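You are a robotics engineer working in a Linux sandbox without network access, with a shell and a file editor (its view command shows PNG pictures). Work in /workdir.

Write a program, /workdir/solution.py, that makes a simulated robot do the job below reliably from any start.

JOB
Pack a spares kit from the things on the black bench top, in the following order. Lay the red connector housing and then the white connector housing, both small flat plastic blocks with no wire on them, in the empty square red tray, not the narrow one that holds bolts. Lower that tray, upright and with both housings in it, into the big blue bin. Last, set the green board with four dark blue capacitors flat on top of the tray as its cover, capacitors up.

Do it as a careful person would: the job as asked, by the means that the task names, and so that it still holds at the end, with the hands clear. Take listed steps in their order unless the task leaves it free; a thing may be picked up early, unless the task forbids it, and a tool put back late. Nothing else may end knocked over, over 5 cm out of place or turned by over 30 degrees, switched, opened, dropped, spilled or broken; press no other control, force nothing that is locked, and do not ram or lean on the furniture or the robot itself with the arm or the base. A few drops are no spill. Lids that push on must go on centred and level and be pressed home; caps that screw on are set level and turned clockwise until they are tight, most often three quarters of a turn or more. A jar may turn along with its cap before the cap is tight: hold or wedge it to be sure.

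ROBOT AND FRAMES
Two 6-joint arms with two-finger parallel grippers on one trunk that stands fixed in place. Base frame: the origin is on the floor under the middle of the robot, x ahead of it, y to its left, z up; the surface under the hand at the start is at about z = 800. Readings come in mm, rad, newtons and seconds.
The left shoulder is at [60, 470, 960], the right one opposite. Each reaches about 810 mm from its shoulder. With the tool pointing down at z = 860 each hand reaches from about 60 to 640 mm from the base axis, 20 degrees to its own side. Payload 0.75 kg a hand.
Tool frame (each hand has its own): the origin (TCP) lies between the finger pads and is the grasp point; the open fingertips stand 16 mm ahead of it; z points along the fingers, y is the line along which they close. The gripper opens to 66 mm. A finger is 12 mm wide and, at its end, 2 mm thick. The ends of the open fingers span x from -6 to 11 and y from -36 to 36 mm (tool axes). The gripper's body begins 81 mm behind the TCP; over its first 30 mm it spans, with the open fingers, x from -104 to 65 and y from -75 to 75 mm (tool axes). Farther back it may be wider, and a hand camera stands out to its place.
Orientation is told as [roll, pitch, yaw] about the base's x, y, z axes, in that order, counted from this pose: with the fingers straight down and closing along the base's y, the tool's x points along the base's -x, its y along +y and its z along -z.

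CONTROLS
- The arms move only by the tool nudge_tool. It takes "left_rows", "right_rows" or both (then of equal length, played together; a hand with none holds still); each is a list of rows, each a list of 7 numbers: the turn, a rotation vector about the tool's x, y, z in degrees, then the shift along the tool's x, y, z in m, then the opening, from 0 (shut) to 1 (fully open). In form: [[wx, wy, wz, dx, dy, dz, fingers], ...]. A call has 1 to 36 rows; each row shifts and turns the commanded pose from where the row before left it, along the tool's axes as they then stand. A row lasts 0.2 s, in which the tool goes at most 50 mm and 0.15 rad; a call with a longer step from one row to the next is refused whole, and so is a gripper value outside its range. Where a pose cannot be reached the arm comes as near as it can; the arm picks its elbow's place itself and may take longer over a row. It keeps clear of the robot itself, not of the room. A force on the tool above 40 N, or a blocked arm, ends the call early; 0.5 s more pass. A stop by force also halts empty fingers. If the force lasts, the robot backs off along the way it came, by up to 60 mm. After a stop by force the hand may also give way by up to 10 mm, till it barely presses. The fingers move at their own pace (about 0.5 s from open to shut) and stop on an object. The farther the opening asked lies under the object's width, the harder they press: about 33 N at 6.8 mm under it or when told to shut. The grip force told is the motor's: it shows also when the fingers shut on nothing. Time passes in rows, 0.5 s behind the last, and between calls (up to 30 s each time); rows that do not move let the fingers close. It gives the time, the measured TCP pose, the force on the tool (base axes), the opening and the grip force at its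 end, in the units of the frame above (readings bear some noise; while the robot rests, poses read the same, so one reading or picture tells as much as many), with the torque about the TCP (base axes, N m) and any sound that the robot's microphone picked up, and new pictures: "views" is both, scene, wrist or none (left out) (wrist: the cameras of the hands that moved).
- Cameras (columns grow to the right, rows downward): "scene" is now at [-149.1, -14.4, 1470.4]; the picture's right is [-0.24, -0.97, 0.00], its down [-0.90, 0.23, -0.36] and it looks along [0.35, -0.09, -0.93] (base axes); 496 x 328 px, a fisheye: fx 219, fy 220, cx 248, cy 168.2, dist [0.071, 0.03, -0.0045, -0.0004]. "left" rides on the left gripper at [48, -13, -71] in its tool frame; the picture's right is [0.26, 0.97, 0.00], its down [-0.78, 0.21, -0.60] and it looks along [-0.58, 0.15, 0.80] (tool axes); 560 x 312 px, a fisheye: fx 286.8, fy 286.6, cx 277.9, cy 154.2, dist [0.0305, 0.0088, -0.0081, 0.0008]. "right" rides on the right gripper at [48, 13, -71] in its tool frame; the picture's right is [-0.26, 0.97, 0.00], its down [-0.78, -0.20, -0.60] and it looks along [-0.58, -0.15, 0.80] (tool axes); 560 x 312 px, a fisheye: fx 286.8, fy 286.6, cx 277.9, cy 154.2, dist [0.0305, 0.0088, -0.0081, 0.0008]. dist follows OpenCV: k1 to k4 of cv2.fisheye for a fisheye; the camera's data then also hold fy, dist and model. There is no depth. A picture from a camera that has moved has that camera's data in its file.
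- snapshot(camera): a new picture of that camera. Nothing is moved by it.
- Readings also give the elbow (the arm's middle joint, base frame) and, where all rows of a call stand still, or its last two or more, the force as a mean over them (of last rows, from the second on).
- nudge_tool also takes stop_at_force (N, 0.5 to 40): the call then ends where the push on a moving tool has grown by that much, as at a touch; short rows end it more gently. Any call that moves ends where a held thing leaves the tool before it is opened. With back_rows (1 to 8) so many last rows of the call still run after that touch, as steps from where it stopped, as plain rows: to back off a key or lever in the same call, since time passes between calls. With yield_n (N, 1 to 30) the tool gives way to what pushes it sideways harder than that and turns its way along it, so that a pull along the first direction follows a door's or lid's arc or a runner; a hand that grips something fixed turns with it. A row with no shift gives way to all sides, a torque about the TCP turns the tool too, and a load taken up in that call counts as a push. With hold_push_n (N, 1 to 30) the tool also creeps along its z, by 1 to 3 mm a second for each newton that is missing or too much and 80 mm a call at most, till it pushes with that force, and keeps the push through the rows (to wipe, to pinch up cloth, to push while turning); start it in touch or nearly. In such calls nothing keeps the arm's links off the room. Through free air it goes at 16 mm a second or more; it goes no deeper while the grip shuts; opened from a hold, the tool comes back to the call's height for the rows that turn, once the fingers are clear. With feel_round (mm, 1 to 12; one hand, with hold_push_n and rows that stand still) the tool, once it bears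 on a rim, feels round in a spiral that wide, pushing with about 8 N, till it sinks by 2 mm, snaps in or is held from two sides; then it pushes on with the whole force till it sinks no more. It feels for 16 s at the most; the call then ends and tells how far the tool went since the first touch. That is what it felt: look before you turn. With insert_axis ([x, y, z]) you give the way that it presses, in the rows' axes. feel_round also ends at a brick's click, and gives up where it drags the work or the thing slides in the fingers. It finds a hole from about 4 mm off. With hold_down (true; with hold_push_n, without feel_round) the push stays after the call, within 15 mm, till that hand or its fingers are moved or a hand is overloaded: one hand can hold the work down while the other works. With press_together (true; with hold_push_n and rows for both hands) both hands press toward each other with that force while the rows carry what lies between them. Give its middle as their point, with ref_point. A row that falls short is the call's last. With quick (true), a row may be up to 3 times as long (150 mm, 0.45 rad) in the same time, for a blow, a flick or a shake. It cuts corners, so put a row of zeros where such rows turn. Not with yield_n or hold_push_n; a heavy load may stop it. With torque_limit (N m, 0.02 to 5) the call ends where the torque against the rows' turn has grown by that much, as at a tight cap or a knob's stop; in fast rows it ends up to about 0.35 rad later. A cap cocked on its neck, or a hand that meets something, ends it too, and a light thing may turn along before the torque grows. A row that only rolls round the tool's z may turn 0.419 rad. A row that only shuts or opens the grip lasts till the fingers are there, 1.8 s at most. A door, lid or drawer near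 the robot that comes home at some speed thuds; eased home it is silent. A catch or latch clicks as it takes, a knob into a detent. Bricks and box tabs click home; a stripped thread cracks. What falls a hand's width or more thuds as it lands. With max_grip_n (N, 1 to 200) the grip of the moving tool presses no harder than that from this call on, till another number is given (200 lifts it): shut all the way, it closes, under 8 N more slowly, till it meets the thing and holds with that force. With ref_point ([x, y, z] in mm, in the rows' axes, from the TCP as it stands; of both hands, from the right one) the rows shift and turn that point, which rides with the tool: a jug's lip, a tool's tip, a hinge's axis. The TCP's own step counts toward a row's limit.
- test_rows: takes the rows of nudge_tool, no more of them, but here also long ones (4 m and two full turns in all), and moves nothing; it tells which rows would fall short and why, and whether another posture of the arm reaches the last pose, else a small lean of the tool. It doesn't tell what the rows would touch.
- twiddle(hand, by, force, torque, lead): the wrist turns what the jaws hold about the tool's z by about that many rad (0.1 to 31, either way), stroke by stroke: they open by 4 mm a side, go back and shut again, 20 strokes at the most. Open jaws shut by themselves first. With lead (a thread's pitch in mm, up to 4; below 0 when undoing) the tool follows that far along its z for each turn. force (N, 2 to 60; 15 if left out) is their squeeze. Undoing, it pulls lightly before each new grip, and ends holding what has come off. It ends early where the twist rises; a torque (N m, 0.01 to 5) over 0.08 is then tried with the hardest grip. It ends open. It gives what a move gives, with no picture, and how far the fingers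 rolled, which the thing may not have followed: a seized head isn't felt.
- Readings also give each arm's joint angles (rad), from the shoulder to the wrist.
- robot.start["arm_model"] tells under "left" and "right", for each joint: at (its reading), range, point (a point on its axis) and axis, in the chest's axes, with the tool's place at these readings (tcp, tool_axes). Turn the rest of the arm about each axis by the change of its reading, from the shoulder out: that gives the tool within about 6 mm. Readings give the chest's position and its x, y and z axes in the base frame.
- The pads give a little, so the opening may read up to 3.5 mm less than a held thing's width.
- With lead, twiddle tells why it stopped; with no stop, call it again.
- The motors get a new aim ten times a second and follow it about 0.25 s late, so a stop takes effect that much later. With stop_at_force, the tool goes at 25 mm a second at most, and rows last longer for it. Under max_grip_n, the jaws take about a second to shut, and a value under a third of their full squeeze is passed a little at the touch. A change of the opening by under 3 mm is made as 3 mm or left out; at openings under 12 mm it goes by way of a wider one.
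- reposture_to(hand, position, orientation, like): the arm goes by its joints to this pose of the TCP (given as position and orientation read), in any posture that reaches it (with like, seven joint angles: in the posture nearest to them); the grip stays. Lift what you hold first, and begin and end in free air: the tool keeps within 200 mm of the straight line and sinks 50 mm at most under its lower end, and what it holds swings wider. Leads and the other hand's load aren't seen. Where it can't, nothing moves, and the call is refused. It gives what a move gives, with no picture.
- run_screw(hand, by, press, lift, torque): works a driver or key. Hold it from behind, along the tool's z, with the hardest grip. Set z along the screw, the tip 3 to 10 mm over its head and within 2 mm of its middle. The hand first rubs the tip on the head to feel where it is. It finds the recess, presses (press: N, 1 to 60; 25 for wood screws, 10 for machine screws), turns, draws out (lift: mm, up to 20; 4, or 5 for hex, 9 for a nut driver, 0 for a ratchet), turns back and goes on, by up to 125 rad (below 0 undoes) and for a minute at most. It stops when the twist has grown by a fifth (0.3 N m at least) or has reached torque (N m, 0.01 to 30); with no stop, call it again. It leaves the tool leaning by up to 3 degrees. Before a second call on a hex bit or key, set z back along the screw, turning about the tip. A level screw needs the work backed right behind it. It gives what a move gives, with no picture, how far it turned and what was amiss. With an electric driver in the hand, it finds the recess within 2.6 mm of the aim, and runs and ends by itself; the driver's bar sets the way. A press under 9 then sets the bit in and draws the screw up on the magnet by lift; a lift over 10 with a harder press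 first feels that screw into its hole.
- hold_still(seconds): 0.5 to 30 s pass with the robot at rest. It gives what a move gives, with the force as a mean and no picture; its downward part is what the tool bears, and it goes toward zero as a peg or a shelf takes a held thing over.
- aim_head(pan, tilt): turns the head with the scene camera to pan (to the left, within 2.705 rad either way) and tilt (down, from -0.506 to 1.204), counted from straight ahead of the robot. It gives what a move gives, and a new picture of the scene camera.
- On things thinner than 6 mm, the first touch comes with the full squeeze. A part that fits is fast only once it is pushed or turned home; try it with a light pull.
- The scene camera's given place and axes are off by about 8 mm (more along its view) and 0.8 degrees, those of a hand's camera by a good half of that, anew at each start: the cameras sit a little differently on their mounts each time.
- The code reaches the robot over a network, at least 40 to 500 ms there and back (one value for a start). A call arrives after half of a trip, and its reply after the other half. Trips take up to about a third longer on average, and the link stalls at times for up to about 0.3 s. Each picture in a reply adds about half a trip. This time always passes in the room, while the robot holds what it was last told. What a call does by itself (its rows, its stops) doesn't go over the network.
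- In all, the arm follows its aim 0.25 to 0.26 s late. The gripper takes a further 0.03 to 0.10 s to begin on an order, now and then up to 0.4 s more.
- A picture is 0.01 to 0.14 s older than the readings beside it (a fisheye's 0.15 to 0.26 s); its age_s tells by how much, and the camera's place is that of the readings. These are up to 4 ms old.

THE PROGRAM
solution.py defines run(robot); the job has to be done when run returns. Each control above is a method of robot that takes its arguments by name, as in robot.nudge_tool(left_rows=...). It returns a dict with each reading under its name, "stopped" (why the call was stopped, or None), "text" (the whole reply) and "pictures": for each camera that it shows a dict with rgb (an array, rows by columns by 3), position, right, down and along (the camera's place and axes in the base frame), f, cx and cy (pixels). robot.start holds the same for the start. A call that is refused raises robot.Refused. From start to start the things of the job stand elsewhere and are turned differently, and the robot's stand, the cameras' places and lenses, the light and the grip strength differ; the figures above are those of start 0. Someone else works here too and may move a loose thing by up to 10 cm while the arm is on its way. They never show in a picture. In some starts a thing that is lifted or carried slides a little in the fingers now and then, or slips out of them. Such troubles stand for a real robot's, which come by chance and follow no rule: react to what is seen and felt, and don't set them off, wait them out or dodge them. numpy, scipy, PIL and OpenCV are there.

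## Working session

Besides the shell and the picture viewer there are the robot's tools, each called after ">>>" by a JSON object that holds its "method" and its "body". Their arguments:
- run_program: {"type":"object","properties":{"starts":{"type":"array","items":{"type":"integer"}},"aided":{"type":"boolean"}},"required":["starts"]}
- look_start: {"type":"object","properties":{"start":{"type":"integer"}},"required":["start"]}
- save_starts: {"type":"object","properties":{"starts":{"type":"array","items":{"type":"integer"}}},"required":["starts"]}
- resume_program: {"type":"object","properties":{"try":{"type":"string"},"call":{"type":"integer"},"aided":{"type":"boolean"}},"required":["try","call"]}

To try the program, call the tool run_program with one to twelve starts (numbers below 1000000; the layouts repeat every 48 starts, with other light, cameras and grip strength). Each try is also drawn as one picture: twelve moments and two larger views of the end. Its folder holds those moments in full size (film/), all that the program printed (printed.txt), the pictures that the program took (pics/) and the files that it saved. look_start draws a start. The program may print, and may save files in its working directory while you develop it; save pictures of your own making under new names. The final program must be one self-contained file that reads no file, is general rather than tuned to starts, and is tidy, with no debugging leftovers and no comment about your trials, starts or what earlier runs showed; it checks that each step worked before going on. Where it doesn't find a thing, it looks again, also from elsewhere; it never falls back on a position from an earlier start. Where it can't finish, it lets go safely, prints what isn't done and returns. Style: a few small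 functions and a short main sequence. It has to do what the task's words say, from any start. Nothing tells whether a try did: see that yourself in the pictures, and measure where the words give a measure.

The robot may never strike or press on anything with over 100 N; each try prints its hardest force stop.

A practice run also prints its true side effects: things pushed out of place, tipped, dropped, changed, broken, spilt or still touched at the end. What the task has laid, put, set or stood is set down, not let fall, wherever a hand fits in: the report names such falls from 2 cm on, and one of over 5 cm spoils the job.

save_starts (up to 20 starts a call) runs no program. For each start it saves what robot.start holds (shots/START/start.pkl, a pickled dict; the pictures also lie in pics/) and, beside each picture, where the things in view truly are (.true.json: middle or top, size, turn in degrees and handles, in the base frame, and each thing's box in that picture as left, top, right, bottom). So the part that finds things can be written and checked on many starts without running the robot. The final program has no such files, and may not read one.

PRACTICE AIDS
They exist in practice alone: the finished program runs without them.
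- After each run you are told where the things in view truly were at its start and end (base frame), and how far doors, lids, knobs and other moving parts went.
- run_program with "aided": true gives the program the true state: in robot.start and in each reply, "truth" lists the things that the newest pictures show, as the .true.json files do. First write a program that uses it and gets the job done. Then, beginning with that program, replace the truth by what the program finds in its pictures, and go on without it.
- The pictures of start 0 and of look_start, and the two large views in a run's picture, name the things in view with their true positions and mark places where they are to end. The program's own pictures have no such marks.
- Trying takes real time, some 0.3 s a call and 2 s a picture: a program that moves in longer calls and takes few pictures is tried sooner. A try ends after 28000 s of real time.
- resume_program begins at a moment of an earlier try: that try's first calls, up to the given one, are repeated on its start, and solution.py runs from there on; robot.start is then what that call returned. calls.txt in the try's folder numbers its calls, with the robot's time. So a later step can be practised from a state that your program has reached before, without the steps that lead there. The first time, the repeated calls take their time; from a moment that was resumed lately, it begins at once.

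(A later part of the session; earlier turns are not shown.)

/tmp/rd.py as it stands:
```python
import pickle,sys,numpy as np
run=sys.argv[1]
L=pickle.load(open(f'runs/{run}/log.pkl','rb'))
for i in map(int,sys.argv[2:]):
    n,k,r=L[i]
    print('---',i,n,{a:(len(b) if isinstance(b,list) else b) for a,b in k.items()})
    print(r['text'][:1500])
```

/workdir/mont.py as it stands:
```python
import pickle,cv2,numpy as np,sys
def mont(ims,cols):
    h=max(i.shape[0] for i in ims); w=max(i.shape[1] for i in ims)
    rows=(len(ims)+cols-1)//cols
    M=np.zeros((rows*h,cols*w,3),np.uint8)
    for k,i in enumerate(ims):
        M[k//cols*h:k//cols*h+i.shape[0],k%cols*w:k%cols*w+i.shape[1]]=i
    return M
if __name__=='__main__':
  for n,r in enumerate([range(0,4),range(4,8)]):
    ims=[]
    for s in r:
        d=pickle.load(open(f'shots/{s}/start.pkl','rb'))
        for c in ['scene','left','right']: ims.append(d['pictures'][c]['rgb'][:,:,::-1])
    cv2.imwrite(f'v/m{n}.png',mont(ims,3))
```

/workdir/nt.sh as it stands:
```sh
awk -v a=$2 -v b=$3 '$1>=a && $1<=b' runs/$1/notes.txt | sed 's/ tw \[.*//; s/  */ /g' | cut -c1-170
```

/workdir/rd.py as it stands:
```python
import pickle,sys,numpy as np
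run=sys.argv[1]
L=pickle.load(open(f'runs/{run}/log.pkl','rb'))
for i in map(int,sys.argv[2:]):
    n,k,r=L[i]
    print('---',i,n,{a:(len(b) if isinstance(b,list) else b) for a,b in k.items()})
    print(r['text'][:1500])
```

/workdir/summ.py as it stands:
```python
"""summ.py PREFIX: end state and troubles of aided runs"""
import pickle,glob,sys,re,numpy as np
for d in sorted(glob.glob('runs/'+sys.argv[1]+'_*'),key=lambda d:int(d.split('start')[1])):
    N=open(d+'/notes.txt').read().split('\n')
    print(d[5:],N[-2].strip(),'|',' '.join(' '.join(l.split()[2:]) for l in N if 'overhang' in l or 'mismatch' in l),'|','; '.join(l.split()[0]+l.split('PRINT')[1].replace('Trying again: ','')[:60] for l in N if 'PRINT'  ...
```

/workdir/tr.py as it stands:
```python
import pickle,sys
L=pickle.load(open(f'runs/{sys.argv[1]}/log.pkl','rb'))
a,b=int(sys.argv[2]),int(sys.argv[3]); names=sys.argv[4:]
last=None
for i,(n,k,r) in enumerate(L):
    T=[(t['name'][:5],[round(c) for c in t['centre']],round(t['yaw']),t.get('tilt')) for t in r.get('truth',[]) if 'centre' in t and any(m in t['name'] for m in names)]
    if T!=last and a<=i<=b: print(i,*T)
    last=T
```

>>> {"method": "run_program", "body": {"starts": [22,24,25,26,27,28,29,30,31], "aided": true}}

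```text
start 22: the program ran to its end; ended at 297 s after 168 calls; force stops 0; side effects: none; picture: runs/017_start22/film.png
truly, at the start (base frame, mm): connector housing middle [333.0, 128.0, 804.0], turned 142.0 degrees; red connector tray top [429.0, 86.0, 803.0], turned -92.0 degrees; connector housing middle [332.0, -2.0, 804.0], turned 134.0 degrees; red connector tray middle [429.0, 86.0, 811.0], turned -92.0 degrees; blue rework bin middle [347.0, -348.0, 840.0], turned 135.0 degrees; capacitor board middle [394.0, 282.0, 825.0], turned -164.0 degrees; brass nut middle [540.0, 280.0, 807.0], turned -80.0 degrees; hex bolt middle [545.0, 295.0, 808.0], turned -109.0 degrees; hex bolt middle [560.0, 275.0, 808.0], turned -74.0 degrees; red bolt tray middle [569.0, 288.0, 811.0], turned -91.0 degrees; brass nut middle [569.0, 303.0, 807.0], turned 172.0 degrees; hex bolt middle [580.0, 296.0, 808.0], turned 155.0 degrees; hex bolt middle [595.0, 285.0, 808.0], turned 149.0 degrees; driver bit middle [694.0, -114.0, 818.0], slid to 0.0 (shut 0.0, open 3.0)
truly, at the end (base frame, mm): red connector tray top [320.0, -372.0, 807.0], turned 47.0 degrees; red connector tray middle [320.0, -372.0, 815.0], turned 47.0 degrees; blue rework bin middle [347.0, -348.0, 840.0], turned 135.0 degrees; capacitor board middle [320.0, -364.0, 851.0], turned 49.0 degrees; first spare panel current twisted wires middle [231.0, -716.0, 1015.0]; bare chassis fan rotor middle [434.0, -676.0, 923.0], turned to -0.0 degrees (shut 0.0, open 360.0); front panel middle [230.0, -712.0, 905.0], turned -90.0 degrees; bare chassis breaker toggle middle [435.0, -651.0, 838.0], turned to -25.0 degrees (shut -25.0, open 25.0); first spare panel meter twisted wires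 middle [290.0, -760.0, 1044.0]; brass nut middle [540.0, 280.0, 807.0], turned -80.0 degrees; hex bolt middle [545.0, 295.0, 808.0], turned -109.0 degrees; brass nut middle [569.0, 303.0, 807.0], turned 172.0 degrees; hex bolt middle [560.0, 275.0, 808.0], turned -74.0 degrees; bare chassis middle [428.0, -810.0, 910.0], turned -90.0 degrees; red bolt tray middle [569.0, 288.0, 811.0], turned -91.0 degrees; hex bolt middle [580.0, 296.0, 808.0], turned 155.0 degrees
truly, parts that move: driver bit slides from 0 (shut) to 3 (open) mm: 0 at the start, 0 to 0 on the way, 0 at the end; bare chassis fan rotor turns from 0 (shut) to 360 (open) degrees: -0 at the start, -0 to -0 on the way, -0 at the end; bare chassis breaker toggle turns from -25 (shut) to 25 (open) degrees: -25 at the start, -25 to -25 on the way, -25 at the end; left pallet stop turns from 0 (shut) to 175 (open) degrees: -0 at the start, -0 to -0 on the way, -0 at the end; right pallet stop turns from 0 (shut) to 175 (open) degrees: -0 at the start, -0 to -0 on the way, -0 at the end; driver direction switch turns from 0 (shut) to 90 (open) degrees: 0 at the start, 0 to 0 on the way, 0 at the end; coupler sleeve slides from 0 (shut) to 4 (open) mm: -0 at the start, -0 to -0 on the way, -0 at the end

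start 24: the program ran to its end; ended at 310 s after 179 calls; force stops 0; side effects: none; picture: runs/017_start24/film.png
truly, at the start (base frame, mm): connector housing middle [258.0, -18.0, 804.0], turned 178.0 degrees; red connector tray top [449.0, 60.0, 803.0], turned 110.0 degrees; connector housing middle [321.0, 61.0, 804.0], turned 25.0 degrees; red connector tray middle [449.0, 60.0, 811.0], turned 110.0 degrees; blue rework bin middle [456.0, -239.0, 840.0], turned 99.0 degrees; capacitor board middle [444.0, 280.0, 825.0], turned -95.0 degrees; brass nut middle [540.0, 280.0, 807.0], turned -80.0 degrees; hex bolt middle [545.0, 295.0, 808.0], turned -109.0 degrees; hex bolt middle [560.0, 275.0, 808.0], turned -74.0 degrees; red bolt tray middle [569.0, 288.0, 811.0], turned -91.0 degrees; brass nut middle [569.0, 303.0, 807.0], turned 172.0 degrees; hex bolt middle [580.0, 296.0, 808.0], turned 155.0 degrees
truly, at the end (base frame, mm): connector housing middle [502.0, -237.0, 812.0], turned 143.0 degrees; red connector tray top [487.0, -227.0, 807.0], turned 101.0 degrees; red connector tray middle [487.0, -227.0, 815.0], turned 101.0 degrees; blue rework bin middle [456.0, -239.0, 840.0], turned 99.0 degrees; capacitor board middle [484.0, -225.0, 851.0], turned 101.0 degrees; first spare panel lamp wire connector middle [260.0, -638.0, 1009.0], turned -117.0 degrees; first spare panel lamp twisted wires middle [257.0, -672.0, 1002.0]; first spare panel arc force wire connector middle [277.0, -685.0, 1054.0], turned -136.0 degrees; first spare panel arc force twisted wires middle [265.0, -700.0, 1018.0]; first spare panel current twisted wires middle [231.0, -716.0, 1015.0]; bare chassis fan rotor middle [434.0, -676.0, 923.0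], turned to -0.0 degrees (shut 0.0, open 360.0); front panel middle [230.0, -712.0, 905.0], turned -90.0 degrees; first spare panel meter twisted wires middle [290.0, -760.0, 1044.0]; bare chassis breaker toggle middle [435.0, -651.0, 838.0], turned to -25.0 degrees (shut -25.0, open 25.0); brass nut middle [540.0, 280.0, 807.0], turned -80.0 degrees; hex bolt middle [545.0, 295.0, 808.0], turned -109.0 degrees
truly, parts that move: bare chassis breaker toggle turns from -25 (shut) to 25 (open) degrees: -25 at the start, -25 to -25 on the way, -25 at the end; right pallet stop turns from 0 (shut) to 175 (open) degrees: -0 at the start, -0 to -0 on the way, -0 at the end; driver bit slides from 0 (shut) to 3 (open) mm: 0 at the start, 0 to 0 on the way, 0 at the end; current knob turns from -135 (shut) to 135 (open) degrees: 0 at the start, 0 to 0 on the way, 0 at the end; bare chassis fan rotor turns from 0 (shut) to 360 (open) degrees: -0 at the start, -0 to -0 on the way, -0 at the end; left pallet stop turns from 0 (shut) to 175 (open) degrees: -0 at the start, -0 to -0 on the way, -0 at the end; driver direction switch turns from 0 (shut) to 90 (open) degrees: 0 at the start, 0 to 0 on the way, 0 at the end; coupler sleeve slides from 0 (shut) to 4 (open) mm: -0 at the start, -0 to -0 on the way, -0 at the end

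start 25: the program ran to its end; ended at 293 s after 174 calls; force stops 0; side effects: none; picture: runs/017_start25/film.png
truly, at the start (base frame, mm): connector housing middle [434.0, 128.0, 804.0], turned 0.0 degrees; red connector tray top [467.0, -55.0, 803.0], turned -88.0 degrees; connector housing middle [290.0, -67.0, 804.0], turned -84.0 degrees; red connector tray middle [467.0, -55.0, 811.0], turned -88.0 degrees; blue rework bin middle [370.0, -341.0, 840.0], turned 96.0 degrees; capacitor board middle [316.0, 197.0, 825.0], turned 50.0 degrees
truly, at the end (base frame, mm): red connector tray top [336.0, -346.0, 807.0], turned 96.0 degrees; red connector tray middle [336.0, -346.0, 815.0], turned 96.0 degrees; blue rework bin middle [370.0, -341.0, 840.0], turned 96.0 degrees; capacitor board middle [339.0, -349.0, 851.0], turned 96.0 degrees; first spare panel current twisted wires middle [281.0, -766.0, 1015.0]; front panel middle [280.0, -762.0, 905.0], turned -90.0 degrees; bare chassis fan rotor middle [484.0, -726.0, 923.0], turned to -0.0 degrees (shut 0.0, open 360.0); bare chassis breaker toggle middle [485.0, -701.0, 838.0], turned to -25.0 degrees (shut -25.0, open 25.0); hand brush middle [310.0, 820.0, 839.0], turned -86.0 degrees; first spare panel meter twisted wires middle [340.0, -810.0, 1044.0]; brass nut middle [590.0, 230.0, 807.0], turned -80.0 degrees; hex bolt middle [595.0, 245.0, 808.0], turned -109.0 degrees
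truly, parts that move: bare chassis fan rotor turns from 0 (shut) to 360 (open) degrees: -0 at the start, -0 to -0 on the way, -0 at the end; bare chassis breaker toggle turns from -25 (shut) to 25 (open) degrees: -25 at the start, -25 to -25 on the way, -25 at the end; driver bit slides from 0 (shut) to 3 (open) mm: 0 at the start, 0 to 0 on the way, 0 at the end; left pallet stop turns from 0 (shut) to 175 (open) degrees: -0 at the start, -0 to -0 on the way, -0 at the end; fan rotor turns from 0 (shut) to 360 (open) degrees: -0 at the start, -0 to -0 on the way, -0 at the end; coupler sleeve slides from 0 (shut) to 4 (open) mm: -0 at the start, -0 to -0 on the way, -0 at the end; right pallet stop turns from 0 (shut) to 175 (open) degrees: -0 at the start, -0 to -0 on the way, -0 at the end

start 26: the program ran to its end; ended at 383 s after 213 calls; force stops 0; side effects: none; picture: runs/017_start26/film.png
truly, at the start (base frame, mm): connector housing middle [240.0, 64.0, 804.0], turned -127.0 degrees; red connector tray top [444.0, 94.0, 803.0], turned 162.0 degrees; connector housing middle [345.0, 14.0, 804.0], turned -116.0 degrees; red connector tray middle [444.0, 94.0, 811.0], turned 162.0 degrees; blue rework bin middle [446.0, -231.0, 840.0], turned -35.0 degrees; capacitor board middle [350.0, 264.0, 825.0], turned 91.0 degrees; brass nut middle [540.0, 280.0, 807.0], turned -80.0 degrees; hex bolt middle [545.0, 295.0, 808.0], turned -109.0 degrees; hex bolt middle [560.0, 275.0, 808.0], turned -74.0 degrees; red bolt tray middle [569.0, 288.0, 811.0], turned -91.0 degrees; brass nut middle [569.0, 303.0, 807.0], turned 172.0 degrees; hex bolt middle [580.0, 296.0, 808.0], turned 155.0 degrees; hex bolt middle [595.0, 285.0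, 808.0], turned 149.0 degrees
truly, at the end (base frame, mm): connector housing middle [478.0, -219.0, 812.0], turned -75.0 degrees; red connector tray top [475.0, -204.0, 807.0], turned 144.0 degrees; connector housing middle [477.0, -182.0, 812.0], turned -19.0 degrees; red connector tray middle [475.0, -204.0, 815.0], turned 144.0 degrees; blue rework bin middle [446.0, -231.0, 840.0], turned -35.0 degrees; capacitor board middle [477.0, -206.0, 851.0], turned 146.0 degrees; first spare panel lamp wire connector middle [260.0, -638.0, 1009.0], turned -117.0 degrees; first spare panel lamp twisted wires middle [257.0, -672.0, 1002.0]; first spare panel arc force twisted wires middle [265.0, -700.0, 1018.0]; first spare panel current twisted wires middle [231.0, -716.0, 1015.0]; bare chassis fan rotor middle [434.0, -676.0, 923.0], turned to -0.0 degrees (shut 0.0, open 360.0); front panel middle [230.0, -712.0, 905.0], turned -90.0 degrees; first spare panel meter twisted wires middle [290.0, -760.0, 1044.0]; bare chassis breaker toggle middle [435.0, -651.0, 838.0], turned to -25.0 degrees (shut -25.0, open 25.0); brass nut middle [540.0, 280.0, 807.0], turned -80.0 degrees; hex bolt middle [545.0, 295.0, 808.0], turned -109.0 degrees
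truly, parts that move: bare chassis fan rotor turns from 0 (shut) to 360 (open) degrees: -0 at the start, -0 to -0 on the way, -0 at the end; right pallet stop turns from 0 (shut) to 175 (open) degrees: -0 at the start, -0 to -0 on the way, -0 at the end; driver bit slides from 0 (shut) to 3 (open) mm: 0 at the start, 0 to 0 on the way, 0 at the end; current knob turns from -135 (shut) to 135 (open) degrees: 0 at the start, 0 to 0 on the way, 0 at the end; bare chassis breaker toggle turns from -25 (shut) to 25 (open) degrees: -25 at the start, -25 to -25 on the way, -25 at the end; red air valve turns from 0 (shut) to 90 (open) degrees: -0 at the start, -0 to -0 on the way, -0 at the end; coupler sleeve slides from 0 (shut) to 4 (open) mm: -0 at the start, -0 to -0 on the way, -0 at the end; driver direction switch turns from 0 (shut) to 90 (open) degrees: 0 at the start, 0 to 0 on the way, 0 at the end

start 27: the program ran to its end; ended at 979 s after 518 calls; force stops 0; side effects: none; picture: runs/017_start27/film.png
truly, at the start (base frame, mm): connector housing middle [461.0, 137.0, 804.0], turned 151.0 degrees; red connector tray top [514.0, 7.0, 803.0], turned -180.0 degrees; connector housing middle [318.0, -115.0, 804.0], turned 146.0 degrees; red connector tray middle [514.0, 7.0, 811.0], turned -180.0 degrees; blue rework bin middle [520.0, -350.0, 840.0], turned 103.0 degrees; capacitor board middle [302.0, 200.0, 825.0], turned -176.0 degrees; brass nut middle [590.0, 230.0, 807.0], turned -80.0 degrees
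truly, at the end (base frame, mm): red connector tray top [514.0, 7.0, 803.0], turned -180.0 degrees; connector housing middle [330.0, -116.0, 804.0], turned 136.0 degrees; red connector tray middle [514.0, 7.0, 811.0], turned -180.0 degrees; blue rework bin middle [520.0, -350.0, 840.0], turned 103.0 degrees; capacitor board middle [302.0, 200.0, 825.0], turned -176.0 degrees; first spare panel lamp twisted wires middle [307.0, -722.0, 1002.0]; first spare panel arc force twisted wires middle [315.0, -749.0, 1018.0]; first spare panel current twisted wires middle [281.0, -766.0, 1015.0]; front panel middle [280.0, -762.0, 905.0], turned -90.0 degrees; first spare panel current wire connector middle [277.0, -802.0, 1022.0], turned -109.0 degrees; first spare panel meter twisted wires middle [340.0, -810.0, 1044.0]; bare chassis fan rotor middle [484.0, -726.0, 923.0], turned to -0.0 degrees (shut 0.0, open 360.0); hand brush middle [310.0, 820.0, 839.0], turned -86.0 degrees
truly, parts that move: bare chassis fan rotor turns from 0 (shut) to 360 (open) degrees: -0 at the start, -0 to -0 on the way, -0 at the end; bare chassis breaker toggle turns from -25 (shut) to 25 (open) degrees: -25 at the start, -25 to -25 on the way, -25 at the end; left pallet stop turns from 0 (shut) to 175 (open) degrees: -0 at the start, -0 to -0 on the way, -0 at the end; fan rotor turns from 0 (shut) to 360 (open) degrees: -0 at the start, -0 to -0 on the way, -0 at the end; driver bit slides from 0 (shut) to 3 (open) mm: 0 at the start, 0 to 0 on the way, 0 at the end; right pallet stop turns from 0 (shut) to 175 (open) degrees: -0 at the start, -0 to -0 on the way, -0 at the end; current knob turns from -135 (shut) to 135 (open) degrees: 0 at the start, 0 to 0 on the way, 0 at the end;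 driver direction switch turns from 0 (shut) to 90 (open) degrees: 0 at the start, 0 to 0 on the way, 0 at the end
90 Trying again: the white housing's place has gone out of reach.
123 Trying again: the white housing's place has gone out of reach.
152 Trying again: the white housing's place has gone out of reach.
184 Trying again: the white housing's place has gone out of reach.
218 Trying again: the white housing's place has gone out of reach.
247 Trying again: the white housing's place has gone out of reach.
277 Trying again: the white housing's place has gone out of reach.
307 Trying again: the white housing's place has gone out of reach.
341 Trying again: the white housing's place has gone out of reach.
371 Trying again: the white housing's place has gone out of reach.
401 Trying again: the white housing's place has gone out of reach.
431 Trying again: the white housing's place has gone out of reach.
465 Trying again: the white housing's place has gone out of reach.
517 Giving up: the white housing is not to be found.
518 Not done: the white housing is not in its place.
518 Not done: the tray is not in its place.
518 Not done: the board is not in its place.

start 28: the program ran to its end; ended at 328 s after 206 calls; force stops 0; side effects: none; picture: runs/017_start28/film.png
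truly, at the start (base frame, mm): connector housing middle [261.0, -42.0, 804.0], turned -172.0 degrees; red connector tray top [355.0, -78.0, 803.0], turned 79.0 degrees; connector housing middle [211.0, -110.0, 804.0], turned 118.0 degrees; red connector tray middle [355.0, -78.0, 811.0], turned 79.0 degrees; blue rework bin middle [353.0, -375.0, 840.0], turned -117.0 degrees; capacitor board middle [436.0, 83.0, 825.0], turned 59.0 degrees; first spare panel lamp wire connector middle [260.0, -688.0, 1009.0], turned -117.0 degrees; spare black air screwdriver middle [634.0, 376.0, 821.0], turned 0.0 degrees; first spare panel lamp twisted wires middle [257.0, -722.0, 1002.0]; hex bolt middle [545.0, 245.0, 808.0], turned -109.0 degrees; brass nut middle [569.0, 253.0, 807.0], turned 172.0 degrees; brass nut middle [540.0, 230.0, 807.0], turned -80.0 degrees; pliers middle [538.0, 730.0, 808.0], turned 82.0 degrees; red bolt tray middle [569.0, 238.0, 811.0], turned -91.0 degrees; hex bolt middle [580.0, 246.0, 808.0], turned 155.0 degrees; first spare panel arc force twisted wires middle [265.0, -749.0, 1018.0]
truly, at the end (base frame, mm): connector housing middle [379.0, -389.0, 812.0], turned -114.0 degrees; red connector tray middle [388.0, -376.0, 815.0], turned 65.0 degrees; blue rework bin middle [353.0, -375.0, 840.0], turned -117.0 degrees; capacitor board middle [388.0, -372.0, 851.0], turned 67.0 degrees; first spare panel lamp wire connector middle [260.0, -688.0, 1009.0], turned -117.0 degrees; first spare panel lamp twisted wires middle [257.0, -722.0, 1002.0]; first spare panel arc force wire connector middle [278.0, -735.0, 1054.0], turned -136.0 degrees; first spare panel arc force twisted wires middle [265.0, -749.0, 1018.0]; first spare panel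 current twisted wires middle [231.0, -766.0, 1015.0]; bare chassis fan rotor middle [434.0, -726.0, 923.0], turned to -0.0 degrees (shut 0.0, open 360.0); front panel middle [230.0, -762.0, 905.0], turned -90.0 degrees; bare chassis breaker toggle middle [435.0, -701.0, 838.0], turned to -25.0 degrees (shut -25.0, open 25.0); first spare panel meter twisted wires middle [290.0, -810.0, 1044.0]; hex bolt middle [545.0, 245.0, 808.0], turned -109.0 degrees; brass nut middle [540.0, 230.0, 807.0], turned -80.0 degrees; brass nut middle [569.0, 253.0, 807.0], turned 172.0 degrees
truly, parts that move: bare chassis fan rotor turns from 0 (shut) to 360 (open) degrees: -0 at the start, -0 to -0 on the way, -0 at the end; bare chassis breaker toggle turns from -25 (shut) to 25 (open) degrees: -25 at the start, -25 to -25 on the way, -25 at the end; driver bit slides from 0 (shut) to 3 (open) mm: 0 at the start, 0 to 0 on the way, 0 at the end; left pallet stop turns from 0 (shut) to 175 (open) degrees: -0 at the start, -0 to -0 on the way, -0 at the end; right pallet stop turns from 0 (shut) to 175 (open) degrees: -0 at the start, -0 to -0 on the way, -0 at the end; driver direction switch turns from 0 (shut) to 90 (open) degrees: 0 at the start, 0 to 0 on the way, 0 at the end; coupler sleeve slides from 0 (shut) to 4 (open) mm: -0 at the start, -0 to -0 on the way, -0 at the end
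66 Trying again: the fingers missed the white housing.
166 Trying again: the board is not where it was.

start 29: the program ran to its end; ended at 235 s after 153 calls; force stops 0; side effects: housing tray was dropped, not set down; picture: runs/017_start29/film.png
truly, at the start (base frame, mm): connector housing middle [376.0, 68.0, 804.0], turned 73.0 degrees; red connector tray top [420.0, -116.0, 803.0], turned 7.0 degrees; connector housing middle [312.0, -48.0, 804.0], turned -134.0 degrees; red connector tray middle [420.0, -116.0, 811.0], turned 7.0 degrees; blue rework bin middle [420.0, -396.0, 840.0], turned -12.0 degrees; capacitor board middle [256.0, 148.0, 825.0], turned 178.0 degrees; brass nut middle [540.0, 230.0, 807.0], turned -80.0 degrees; hex bolt middle [560.0, 225.0, 808.0], turned -74.0 degrees; hex bolt middle [545.0, 245.0, 808.0], turned -109.0 degrees; spade terminal middle [608.0, 162.0, 803.0], turned 134.0 degrees; red bolt tray middle [569.0, 238.0, 811.0], turned -91.0 degrees
truly, at the end (base frame, mm): red connector tray top [481.0, -178.0, 819.0], turned -44.0 degrees; red connector tray middle [481.0, -178.0, 811.0], turned -44.0 degrees; blue rework bin middle [420.0, -396.0, 840.0], turned -12.0 degrees; capacitor board middle [256.0, 148.0, 825.0], turned 178.0 degrees; first spare panel lamp wire connector middle [260.0, -688.0, 1009.0], turned -117.0 degrees; first spare panel lamp twisted wires middle [257.0, -722.0, 1002.0]; first spare panel arc force wire connector middle [278.0, -735.0, 1054.0], turned -136.0 degrees; first spare panel arc force twisted wires middle [265.0, -749.0, 1018.0]; first spare panel current twisted wires middle [231.0, -766.0, 1015.0]; bare chassis fan rotor middle [434.0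, -726.0, 923.0], turned to -0.0 degrees (shut 0.0, open 360.0); front panel middle [230.0, -762.0, 905.0], turned -90.0 degrees; hex bolt middle [545.0, 245.0, 808.0], turned -109.0 degrees; first spare panel meter twisted wires middle [290.0, -810.0, 1044.0]; brass nut middle [569.0, 253.0, 807.0], turned 172.0 degrees; hex bolt middle [560.0, 225.0, 808.0], turned -74.0 degrees; red bolt tray middle [569.0, 238.0, 811.0], turned -91.0 degrees
truly, parts that move: bare chassis fan rotor turns from 0 (shut) to 360 (open) degrees: -0 at the start, -0 to -0 on the way, -0 at the end; bare chassis breaker toggle turns from -25 (shut) to 25 (open) degrees: -25 at the start, -25 to -25 on the way, -25 at the end; driver bit slides from 0 (shut) to 3 (open) mm: 0 at the start, 0 to 0 on the way, 0 at the end; current knob turns from -135 (shut) to 135 (open) degrees: 0 at the start, 0 to 0 on the way, 0 at the end; right pallet stop turns from 0 (shut) to 175 (open) degrees: -0 at the start, -0 to -0 on the way, -0 at the end; driver direction switch turns from 0 (shut) to 90 (open) degrees: 0 at the start, 0 to 0 on the way, 0 at the end; coupler sleeve slides from 0 (shut) to 4 (open) mm: -0 at the start, -0 to -0 on the way, -0 at the end; left pallet stop turns from 0 (shut) to 175 (open) degrees: -0 at the start, -0 to -0 on the way, -0 at the end
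99 Trying again: the right arm stopped short: stopped in row 10 (right hand): the held thing left the tool; the commanded pose is now the measured one.
152 Giving up: the red housing is not to be found.
153 Not done: the red housing is not in its place.
153 Not done: the tray is not in its place.
153 Not done: the board is not in its place.

start 30: the program ran to its end; ended at 333 s after 205 calls; force stops 0; side effects: none; picture: runs/017_start30/film.png
truly, at the start (base frame, mm): connector housing middle [332.0, -57.0, 804.0], turned -76.0 degrees; red connector tray top [513.0, -8.0, 803.0], turned -148.0 degrees; connector housing middle [265.0, 8.0, 804.0], turned -131.0 degrees; red connector tray middle [513.0, -8.0, 811.0], turned -148.0 degrees; blue rework bin middle [482.0, -244.0, 840.0], turned -93.0 degrees; capacitor board middle [441.0, 268.0, 825.0], turned 114.0 degrees
truly, at the end (base frame, mm): connector housing middle [542.0, -250.0, 812.0], turned -94.0 degrees; red connector tray top [522.0, -253.0, 807.0], turned 177.0 degrees; connector housing middle [508.0, -249.0, 812.0], turned 175.0 degrees; red connector tray middle [522.0, -253.0, 815.0], turned 177.0 degrees; blue rework bin middle [482.0, -244.0, 840.0], turned -93.0 degrees; capacitor board middle [521.0, -256.0, 851.0], turned -3.0 degrees; first spare panel lamp twisted wires middle [307.0, -672.0, 1002.0]; first spare panel arc force twisted wires middle [315.0, -700.0, 1018.0]; first spare panel current twisted wires middle [281.0, -716.0, 1015.0]; first spare panel current wire connector middle [277.0, -753.0, 1022.0], turned -109.0 degrees; front panel middle [280.0, -712.0, 905.0], turned -90.0 degrees; first spare panel meter twisted wires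 middle [340.0, -760.0, 1044.0]; brass nut middle [590.0, 280.0, 807.0], turned -80.0 degrees; hex bolt middle [595.0, 295.0, 808.0], turned -109.0 degrees; bare chassis middle [478.0, -810.0, 910.0], turned -90.0 degrees
truly, parts that move: bare chassis fan rotor turns from 0 (shut) to 360 (open) degrees: -0 at the start, -0 to -0 on the way, -0 at the end; bare chassis breaker toggle turns from -25 (shut) to 25 (open) degrees: -25 at the start, -25 to -25 on the way, -25 at the end; right pallet stop turns from 0 (shut) to 175 (open) degrees: -0 at the start, -0 to -0 on the way, -0 at the end; driver bit slides from 0 (shut) to 3 (open) mm: 0 at the start, 0 to 0 on the way, 0 at the end; current knob turns from -135 (shut) to 135 (open) degrees: 0 at the start, 0 to 0 on the way, 0 at the end; driver direction switch turns from 0 (shut) to 90 (open) degrees: 0 at the start, 0 to 0 on the way, 0 at the end; coupler sleeve slides from 0 (shut) to 4 (open) mm: -0 at the start, -0 to -0 on the way, -0 at the end
162 Trying again: the board is not where it was.

start 31: the program ran to its end; ended at 294 s after 185 calls; force stops 0; side effects: none; picture: runs/017_start31/film.png
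truly, at the start (base frame, mm): connector housing middle [408.0, 136.0, 804.0], turned 147.0 degrees; red connector tray top [425.0, -12.0, 803.0], turned 69.0 degrees; connector housing middle [321.0, -76.0, 804.0], turned 131.0 degrees; red connector tray middle [425.0, -12.0, 811.0], turned 69.0 degrees; blue rework bin middle [429.0, -283.0, 840.0], turned 88.0 degrees; capacitor board middle [331.0, 289.0, 825.0], turned 12.0 degrees; brass nut middle [540.0, 280.0, 807.0], turned -80.0 degrees; hex bolt middle [545.0, 295.0, 808.0], turned -109.0 degrees
truly, at the end (base frame, mm): red connector tray middle [470.0, -288.0, 815.0], turned -4.0 degrees; blue rework bin middle [429.0, -283.0, 840.0], turned 88.0 degrees; capacitor board middle [469.0, -285.0, 851.0], turned -3.0 degrees; first spare panel lamp wire connector middle [260.0, -638.0, 1009.0], turned -117.0 degrees; first spare panel lamp twisted wires middle [257.0, -672.0, 1002.0]; first spare panel arc force wire connector middle [278.0, -685.0, 1054.0], turned -136.0 degrees; first spare panel arc force twisted wires middle [265.0, -699.0, 1018.0]; first spare panel current twisted wires middle [231.0, -716.0, 1015.0]; bare chassis fan rotor middle [434.0, -676.0, 923.0], turned to -0.0 degrees (shut 0.0, open 360.0); front panel middle [230.0, -712.0, 905.0], turned -90.0 degrees; first spare panel meter twisted wires middle [290.0, -760.0, 1044.0]; hex bolt middle [545.0, 295.0, 808.0], turned -109.0 degrees; brass nut middle [569.0, 303.0, 807.0], turned 172.0 degrees; hex bolt middle [560.0, 275.0, 808.0], turned -74.0 degrees; red bolt tray middle [569.0, 288.0, 811.0], turned -91.0 degrees; hex bolt middle [580.0, 296.0, 808.0], turned 155.0 degrees
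truly, parts that move: bare chassis fan rotor turns from 0 (shut) to 360 (open) degrees: -0 at the start, -0 to -0 on the way, -0 at the end; bare chassis breaker toggle turns from -25 (shut) to 25 (open) degrees: -25 at the start, -25 to -25 on the way, -25 at the end; driver bit slides from 0 (shut) to 3 (open) mm: 0 at the start, 0 to 0 on the way, 0 at the end; right pallet stop turns from 0 (shut) to 175 (open) degrees: -0 at the start, -0 to -0 on the way, -0 at the end; coupler sleeve slides from 0 (shut) to 4 (open) mm: -0 at the start, -0 to -0 on the way, -0 at the end; driver direction switch turns from 0 (shut) to 90 (open) degrees: 0 at the start, 0 to 0 on the way, 0 at the end; red air valve turns from 0 (shut) to 90 (open) degrees: -0 at the start, -0 to -0 on the way, -0 at the end; left pallet stop turns from 0 (shut) to 175 (open) degrees: -0 at the start, -0 to -0 on the way, -0 at the end
```

```bash
cd /workdir; python3 summ.py 017 | cut -c1-170; sh nt.sh 017_start29 80 112;  python3 tr.py 017_start29 94 110 "red connector" "housing" | cut -c1-150; python3 rd.py 017_start29 95 96 97 98 99| grep -i "^---\|heard\|right_finger\|^t:\|right_pos\|right_or\|stopped\|right_grip"
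```

```text
017_start22 168 END t 296.6 cpu 16 | 0.06 0.05 [0. 0.] |  | NONE [] 
017_start24 179 END t 310.2 cpu 14 | 0.07 0.03 [0. 0.] |  | NONE [] 
017_start25 174 END t 293.1 cpu 14 | 0.02 0.06 [0. 0.1] |  | NONE [] 
017_start26 213 END t 382.6 cpu 18 | 0.06 0.06 [0. 0.] |  | NONE [31, 35, 38, 40, 44, 47, 49, 51, 53, 55, 57, 62] 
017_start27 518 END t 979.3 cpu 57 |  | 90 the white housing's place has gone out of reach.; 123 the white housing's place has gone out of reach.; 152 the white housing's
017_start28 206 END t 328.1 cpu 20 | 0.04 0.03 [0. 0.] | 66 the fingers missed the white housing.; 166 the board is not where it was. | NONE [71, 73] 
017_start29 153 END t 235.3 cpu 15 |  | 99 the right arm stopped short: stopped in row 10 (right hand); 152 Giving up: the red housing is not to be found.; 153 Not done: 
017_start30 205 END t 332.9 cpu 17 | 0.07 0.05 [0. 0.] | 162 the board is not where it was. | NONE [63] 
017_start31 185 END t 293.6 cpu 17 | 0.03 0.03 [ 0. -1.1] |  | NONE [32, 36, 38, 40] 
 80 grip 22 gap 21.8 force 0.0
 83 sight r tray r130 first 1.00/0.94 best 1.00/0.94 at [ 420.3 -115.8 800. ] yaw 8.2 tilt 0.0 moved 1.4 err [0.3 0.2] 1.2
 84 sight r red h r130 first 1.00/1.00 best 1.00/1.00 at [431.5 -98.5 802.6] yaw 80.8 tilt 0.0 moved 0.5 err [0.5 0.5] 0.8
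 85 sight r white r130 first 0.95/1.00 best 0.95/1.00 at [ 403. -116.4 801.6] yaw 7.5 tilt 0.1 moved 1.9 err [1. 0.6] -0.5
 87 sight r tray r130 first 1.00/0.94 best 1.00/0.94 at [ 419.3 -116.1 800. ] yaw 8.3 tilt 0.0 moved 1.0 err [-0.7 -0.1] 1.3
 87 PICK right tray grasp [35] lean 21 open 26 t 129.1
 90 sight r tray r0 first 1.00/0.55 best 1.00/0.55 at [ 420.4 -115.6 798.8] yaw 7.9 tilt 0.3 moved 1.2 err [0.4 0.4] 0.9
 95 lower r from [-1.2 -2. 38.7] to [ 0.6 1.5 -0.4] lead [0.7 1. 1.2] calls 5 stretch 418
 96 grip 0 gap 2.4 force 14.0
 98 carry underside [102, 112] lead [0. 0. 0.] gap 0.0
 99 grip 24 gap 24.0 force 0.1
 99 PRINT Trying again: the right arm stopped short: stopped in row 10 (right hand): the held thing left the tool; the commanded pose is now the measured one.
103 sight r bin r130 first 0.99/0.68 best 0.99/0.68 at [ 419.8 -394.3 800. ] yaw -10.8 tilt 0.0 moved 0.6 err [-0.2 1.7] 1.2
105 sight r tray r130 first 0.04/1.00 best 1.00/0.90 at [ 480.8 -177.8 784.8] yaw -42.1 tilt 1.2 moved 86.7 err [-0.2 0.2] 1.9
107 sight r tray r130 first 1.00/0.91 best 1.00/0.91 at [ 480.4 -178.7 784.2] yaw -41.9 tilt 1.3 moved 1.1 err [-0.6 -0.7] 2.1
108 sight r red h r130 first 0.00/1.00 best 0.45/1.00 NONE
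110 sight r red h r130 first 0.00/1.00 best 0.33/1.00 NONE
96 ('conne', [428, -100, 810], 80, 1) ('conne', [400, -117, 809], -172, 1) ('red c', [419, -116, 812], 7, 1)
97 ('conne', [429, -100, 911], 80, 2) ('conne', [400, -117, 912], -173, 2) ('red c', [419, -116, 914], 7, 2)
98 ('conne', [483, -215, 804], -148, 180) ('conne', [480, -140, 804], -59, 0) ('red c', [481, -178, 811], -44, 180)
103 ('conne', [483, -215, 804], -148, 180) ('red c', [481, -178, 811], -44, 180)
--- 95 nudge_tool {'right_rows': 1}
t: 138.9
right_position: [369.2, -121.2, 822.0]
right_orientation: [-0.36, 0.017, 1.689]
right_finger_gap: 25.7
right_gripper_force: 0.2
--- 96 nudge_tool {'right_rows': 2, 'max_grip_n': 12}
t: 141.8
right_position: [369.9, -121.4, 821.0]
right_orientation: [-0.363, 0.017, 1.688]
right_finger_gap: 2.4
right_gripper_force: 14.0
--- 97 nudge_tool {'right_rows': 7}
t: 143.8
right_position: [369.7, -121.0, 925.3]
right_orientation: [-0.33, 0.046, 1.684]
right_finger_gap: 2.4
right_gripper_force: 13.8
--- 98 nudge_tool {'right_rows': 21}
t: 146.8
right_position: [375.3, -236.4, 935.6]
right_orientation: [-0.368, 0.039, 0.927]
right_finger_gap: 0.0
right_gripper_force: 14.9
heard: thud, thud
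stopped in row 10 (right hand): the held thing left the tool; the commanded pose is now the measured one
--- 99 nudge_tool {'right_rows': 2, 'max_grip_n': 200}
t: 147.9
right_position: [374.2, -236.1, 935.2]
right_orientation: [-0.361, 0.038, 0.925]
right_finger_gap: 24.0
right_gripper_force: 0.1
```

```bash
cd /workdir; sh nt.sh 017_start27 56 95; echo ...; sh nt.sh 017_start27 455 490
```

```text
 56 sight l tray r0 first 1.00/0.54 best 1.00/0.54 at [517.4 11.6 798.6] yaw 0.9 tilt 0.7 moved 9.1 err [3.4 4.6] 0.9
 57 carry underside [55] lead [ 4.2 -3.9 10.6] gap 27.1
 60 lower l from [-0.7 1.4 23.5] to [-1. 1.2 1.2] lead [ 2.4 -4.3 7.8] calls 2 stretch 547
 61 grip 36 gap 36.1 force 0.1
 64 sight l tray r130 first 1.00/0.89 best 1.00/0.89 at [513.4 13.2 800. ] yaw 0.6 tilt 0.0 moved 4.3 err [-0.6 6.2] 0.6
 65 sight l red h r130 first 0.95/1.00 best 0.95/1.00 at [521.9 1.6 804.8] yaw -132.6 tilt 0.1 moved 3.7 err [-2.1 7.6] 1.4
 68 sight r white r130 first 0.93/1.00 best 0.93/1.00 at [ 334.1 -101.8 800.8] yaw 148.2 tilt 0.1 moved 0.9 err [16.1 13.2] 2.2
 68 PICK right white housing grasp [19] lean 34 open 34 t 135.0
 71 sight r white r0 first 0.95/1.00 best 0.95/1.00 at [327.2 -98.1 807. ] yaw 149.0 tilt 0.3 moved 7.8 err [ 9.2 16.9] 3.0
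 75 sight r white r0 first 0.72/1.00 best 0.95/1.00 at [328.1 -97.6 806.7] yaw 148.9 tilt 0.3 moved 1.1 err [10.1 17.4] 2.9
 78 lower r from [ 0.1 -0.1 25.2] to [-0.5 -2.1 -0.4] lead [0.2 5.1 3.3] calls 3 stretch 475
 79 grip 0 gap 13.2 force 22.4
 81 carry underside [43, 56] lead [ 3.4 4.9 10.3] gap 13.2
 82 sight r tray r0 first 0.74/0.78 best 0.75/0.74 at [511.1 27.3 801.5] yaw -87.7 tilt 1.2 moved 14.3 err [-2.9 20.3] 2.3
 83 carry underside [47] lead [-0.8 2.9 18.5] gap 13.2
 87 lower r from [ 0.9 -1.4 26.1] to [-0.3 -0.4 0.1] lead [-0.5 2.5 3.4] calls 3 stretch 475
 88 grip 22 gap 21.6 force 0.0
 90 grip 22.0 gap 22.0 force 0.1
 90 PRINT Trying again: the white housing's place has gone out of reach.
 93 sight l tray r130 first 0.99/0.88 best 1.00/0.89 at [513.6 12.9 800. ] yaw 0.8 tilt 0.0 moved 14.6 err [-0.4 5.9] 0.8
 94 sight l red h r130 first 0.97/1.00 best 0.97/1.00 at [522.2 1.5 804.7] yaw -133.4 tilt 0.1 moved 0.3 err [-1.8 7.5] 0.6
 95 sight l white r130 first 0.62/1.00 best 1.00/1.00 at [ 321.1 -109.2 800.8] yaw 147.0 tilt 0.1 moved 13.5 err [3.1 5.8] 2.0
...
462 lower r from [ 1.4 -5. 29.3] to [0.9 0.7 1.9] lead [-1. 7.3 -5.3] calls 7 stretch 494
463 grip 22 gap 21.3 force 0.0
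465 grip 22.0 gap 22.0 force 0.0
465 PRINT Trying again: the white housing's place has gone out of reach.
468 sight l tray r130 first 0.92/0.91 best 0.92/0.91 at [520.8 4.8 800. ] yaw 0.9 tilt 0.0 moved 22.6 err [ 6.8 -2.2] 0.9
469 sight l red h r130 first 0.45/1.00 best 0.60/1.00 at [535.8 -15.2 804.7] yaw -142.1 tilt 0.1 moved 11.0 err [11.8 -9.2] -8.1
470 sight l white r130 first 0.00/1.00 best 0.97/1.00 at [ 334. -127.7 802.3] yaw 135.0 tilt 0.3 moved 27.2 err [ 4. -11.7] -1.0
473 sight r white r130 first 0.00/1.00 best 0.65/1.00 NONE
477 sight r white r130 first 0.47/1.00 best 0.65/1.00 NONE
480 sight l white r130 first 0.00/0.60 best 0.47/1.00 NONE
482 sight l white r130 first 0.00/0.75 best 0.00/0.75 NONE
486 sight r white r130 first 0.00/1.00 best 0.71/0.70 NONE
489 sight l white r130 first 0.00/0.82 best 0.73/0.38 NONE
```

```bash
cd /workdir; sh nt.sh 017_start26 28 66; sh nt.sh 017_start31 30 44;  sh nt.sh 017_start28 56 80; sh nt.sh 017_start30 63 66; python3 sv.py 017_start27:473,469 017_start26:31,35,62 017_start31:32,36 017_start28:71 z=3 crop=280 c=4
```

```text
 29 sight l red h r130 first 0.23/1.00 best 0.90/1.00 at [239.5 68. 799.5] yaw 53.8 tilt 0.0 moved 15.1 err [-0.5 4. ] 0.8
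 31 sight l white r130 first 0.05/1.00 best 0.68/1.00 NONE
 35 sight l white r130 first 0.00/1.00 best 0.68/1.00 NONE
 38 sight r white r130 first 0.28/1.00 best 0.62/1.00 NONE
 40 sight r white r130 first 0.35/1.00 best 0.55/1.00 NONE
 44 sight l white r130 first 0.00/1.00 best 0.68/1.00 NONE
 47 sight r white r130 first 0.40/1.00 best 0.72/1.00 NONE
 49 sight r white r130 first 0.30/1.00 best 0.57/1.00 NONE
 51 sight r white r130 first 0.00/1.00 best 0.00/1.00 NONE
 53 sight r white r130 first 0.00/1.00 best 0.65/1.00 NONE
 55 sight r white r130 first 0.00/1.00 best 0.00/1.00 NONE
 57 sight r white r130 first 0.00/1.00 best 0.00/1.00 NONE
 59 sight r white r130 first 0.00/1.00 best 1.00/1.00 at [344.1 17.1 797.9] yaw 62.5 tilt 0.3 moved 116.4 err [-0.9 3.1] -1.5
 62 sight l white r130 first 0.70/1.00 best 0.70/1.00 NONE
 65 sight r white r130 first 0.00/1.00 best 0.97/1.00 at [347.7 17.5 797.4] yaw 61.8 tilt 0.3 moved 164.4 err [2.7 3.5] -2.2
 32 sight r white r130 first 0.45/1.00 best 0.68/1.00 NONE
 36 sight r white r130 first 0.42/1.00 best 0.65/1.00 NONE
 38 sight r white r130 first 0.68/1.00 best 0.72/1.00 NONE
 40 sight r white r130 first 0.50/1.00 best 0.70/1.00 NONE
 44 sight r white r130 first 0.62/1.00 best 0.93/1.00 at [320.3 -71.7 800.2] yaw 132.7 tilt 0.0 moved 13.2 err [-0.7 4.3] 1.7
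 57 sight r white r0 first 1.00/1.00 best 1.00/1.00 at [ 214.8 -116.7 800.8] yaw 117.5 tilt 0.0 moved 3.2 err [ 3.8 -6.7] -0.5
 64 lower r from [-1. -4.6 25.1] to [0.5 1.1 1.5] lead [ 0.9 4.7 -4.9] calls 7 stretch 466
 65 grip 0 gap 0.0 force 23.0
 66 grip 36 gap 36.0 force 0.1
 66 PRINT Trying again: the fingers missed the white housing.
 69 sight r tray r130 first 1.00/0.93 best 1.00/0.93 at [356.6 -82.7 800. ] yaw 79.4 tilt 0.0 moved 1.3 err [ 1.6 -4.7] 0.4
 70 sight r red h r130 first 1.00/1.00 best 1.00/1.00 at [354.9 -97.4 801.7] yaw 79.9 tilt 0.0 moved 0.6 err [ 2.9 -3.4] -0.1
 71 sight r white r130 first 0.00/0.00 best 0.00/0.00 NONE
 73 sight r white r130 first 0.17/1.00 best 0.17/1.00 NONE
 77 sight l white r130 first 0.50/1.00 best 1.00/1.00 at [266.8 247.1 799.8] yaw 107.8 tilt 0.0 moved 16.6 err [ 2.8 -0.9] 0.8
 79 sight l white r130 first 0.97/1.00 best 0.97/1.00 at [266.3 246.9 799.6] yaw 107.5 tilt 0.0 moved 0.5 err [ 2.3 -1.1] 0.5
 79 PICK left white housing grasp [10] lean 24 open 48 t 122.9
 63 sight l white r130 first 0.70/1.00 best 0.70/1.00 NONE
```

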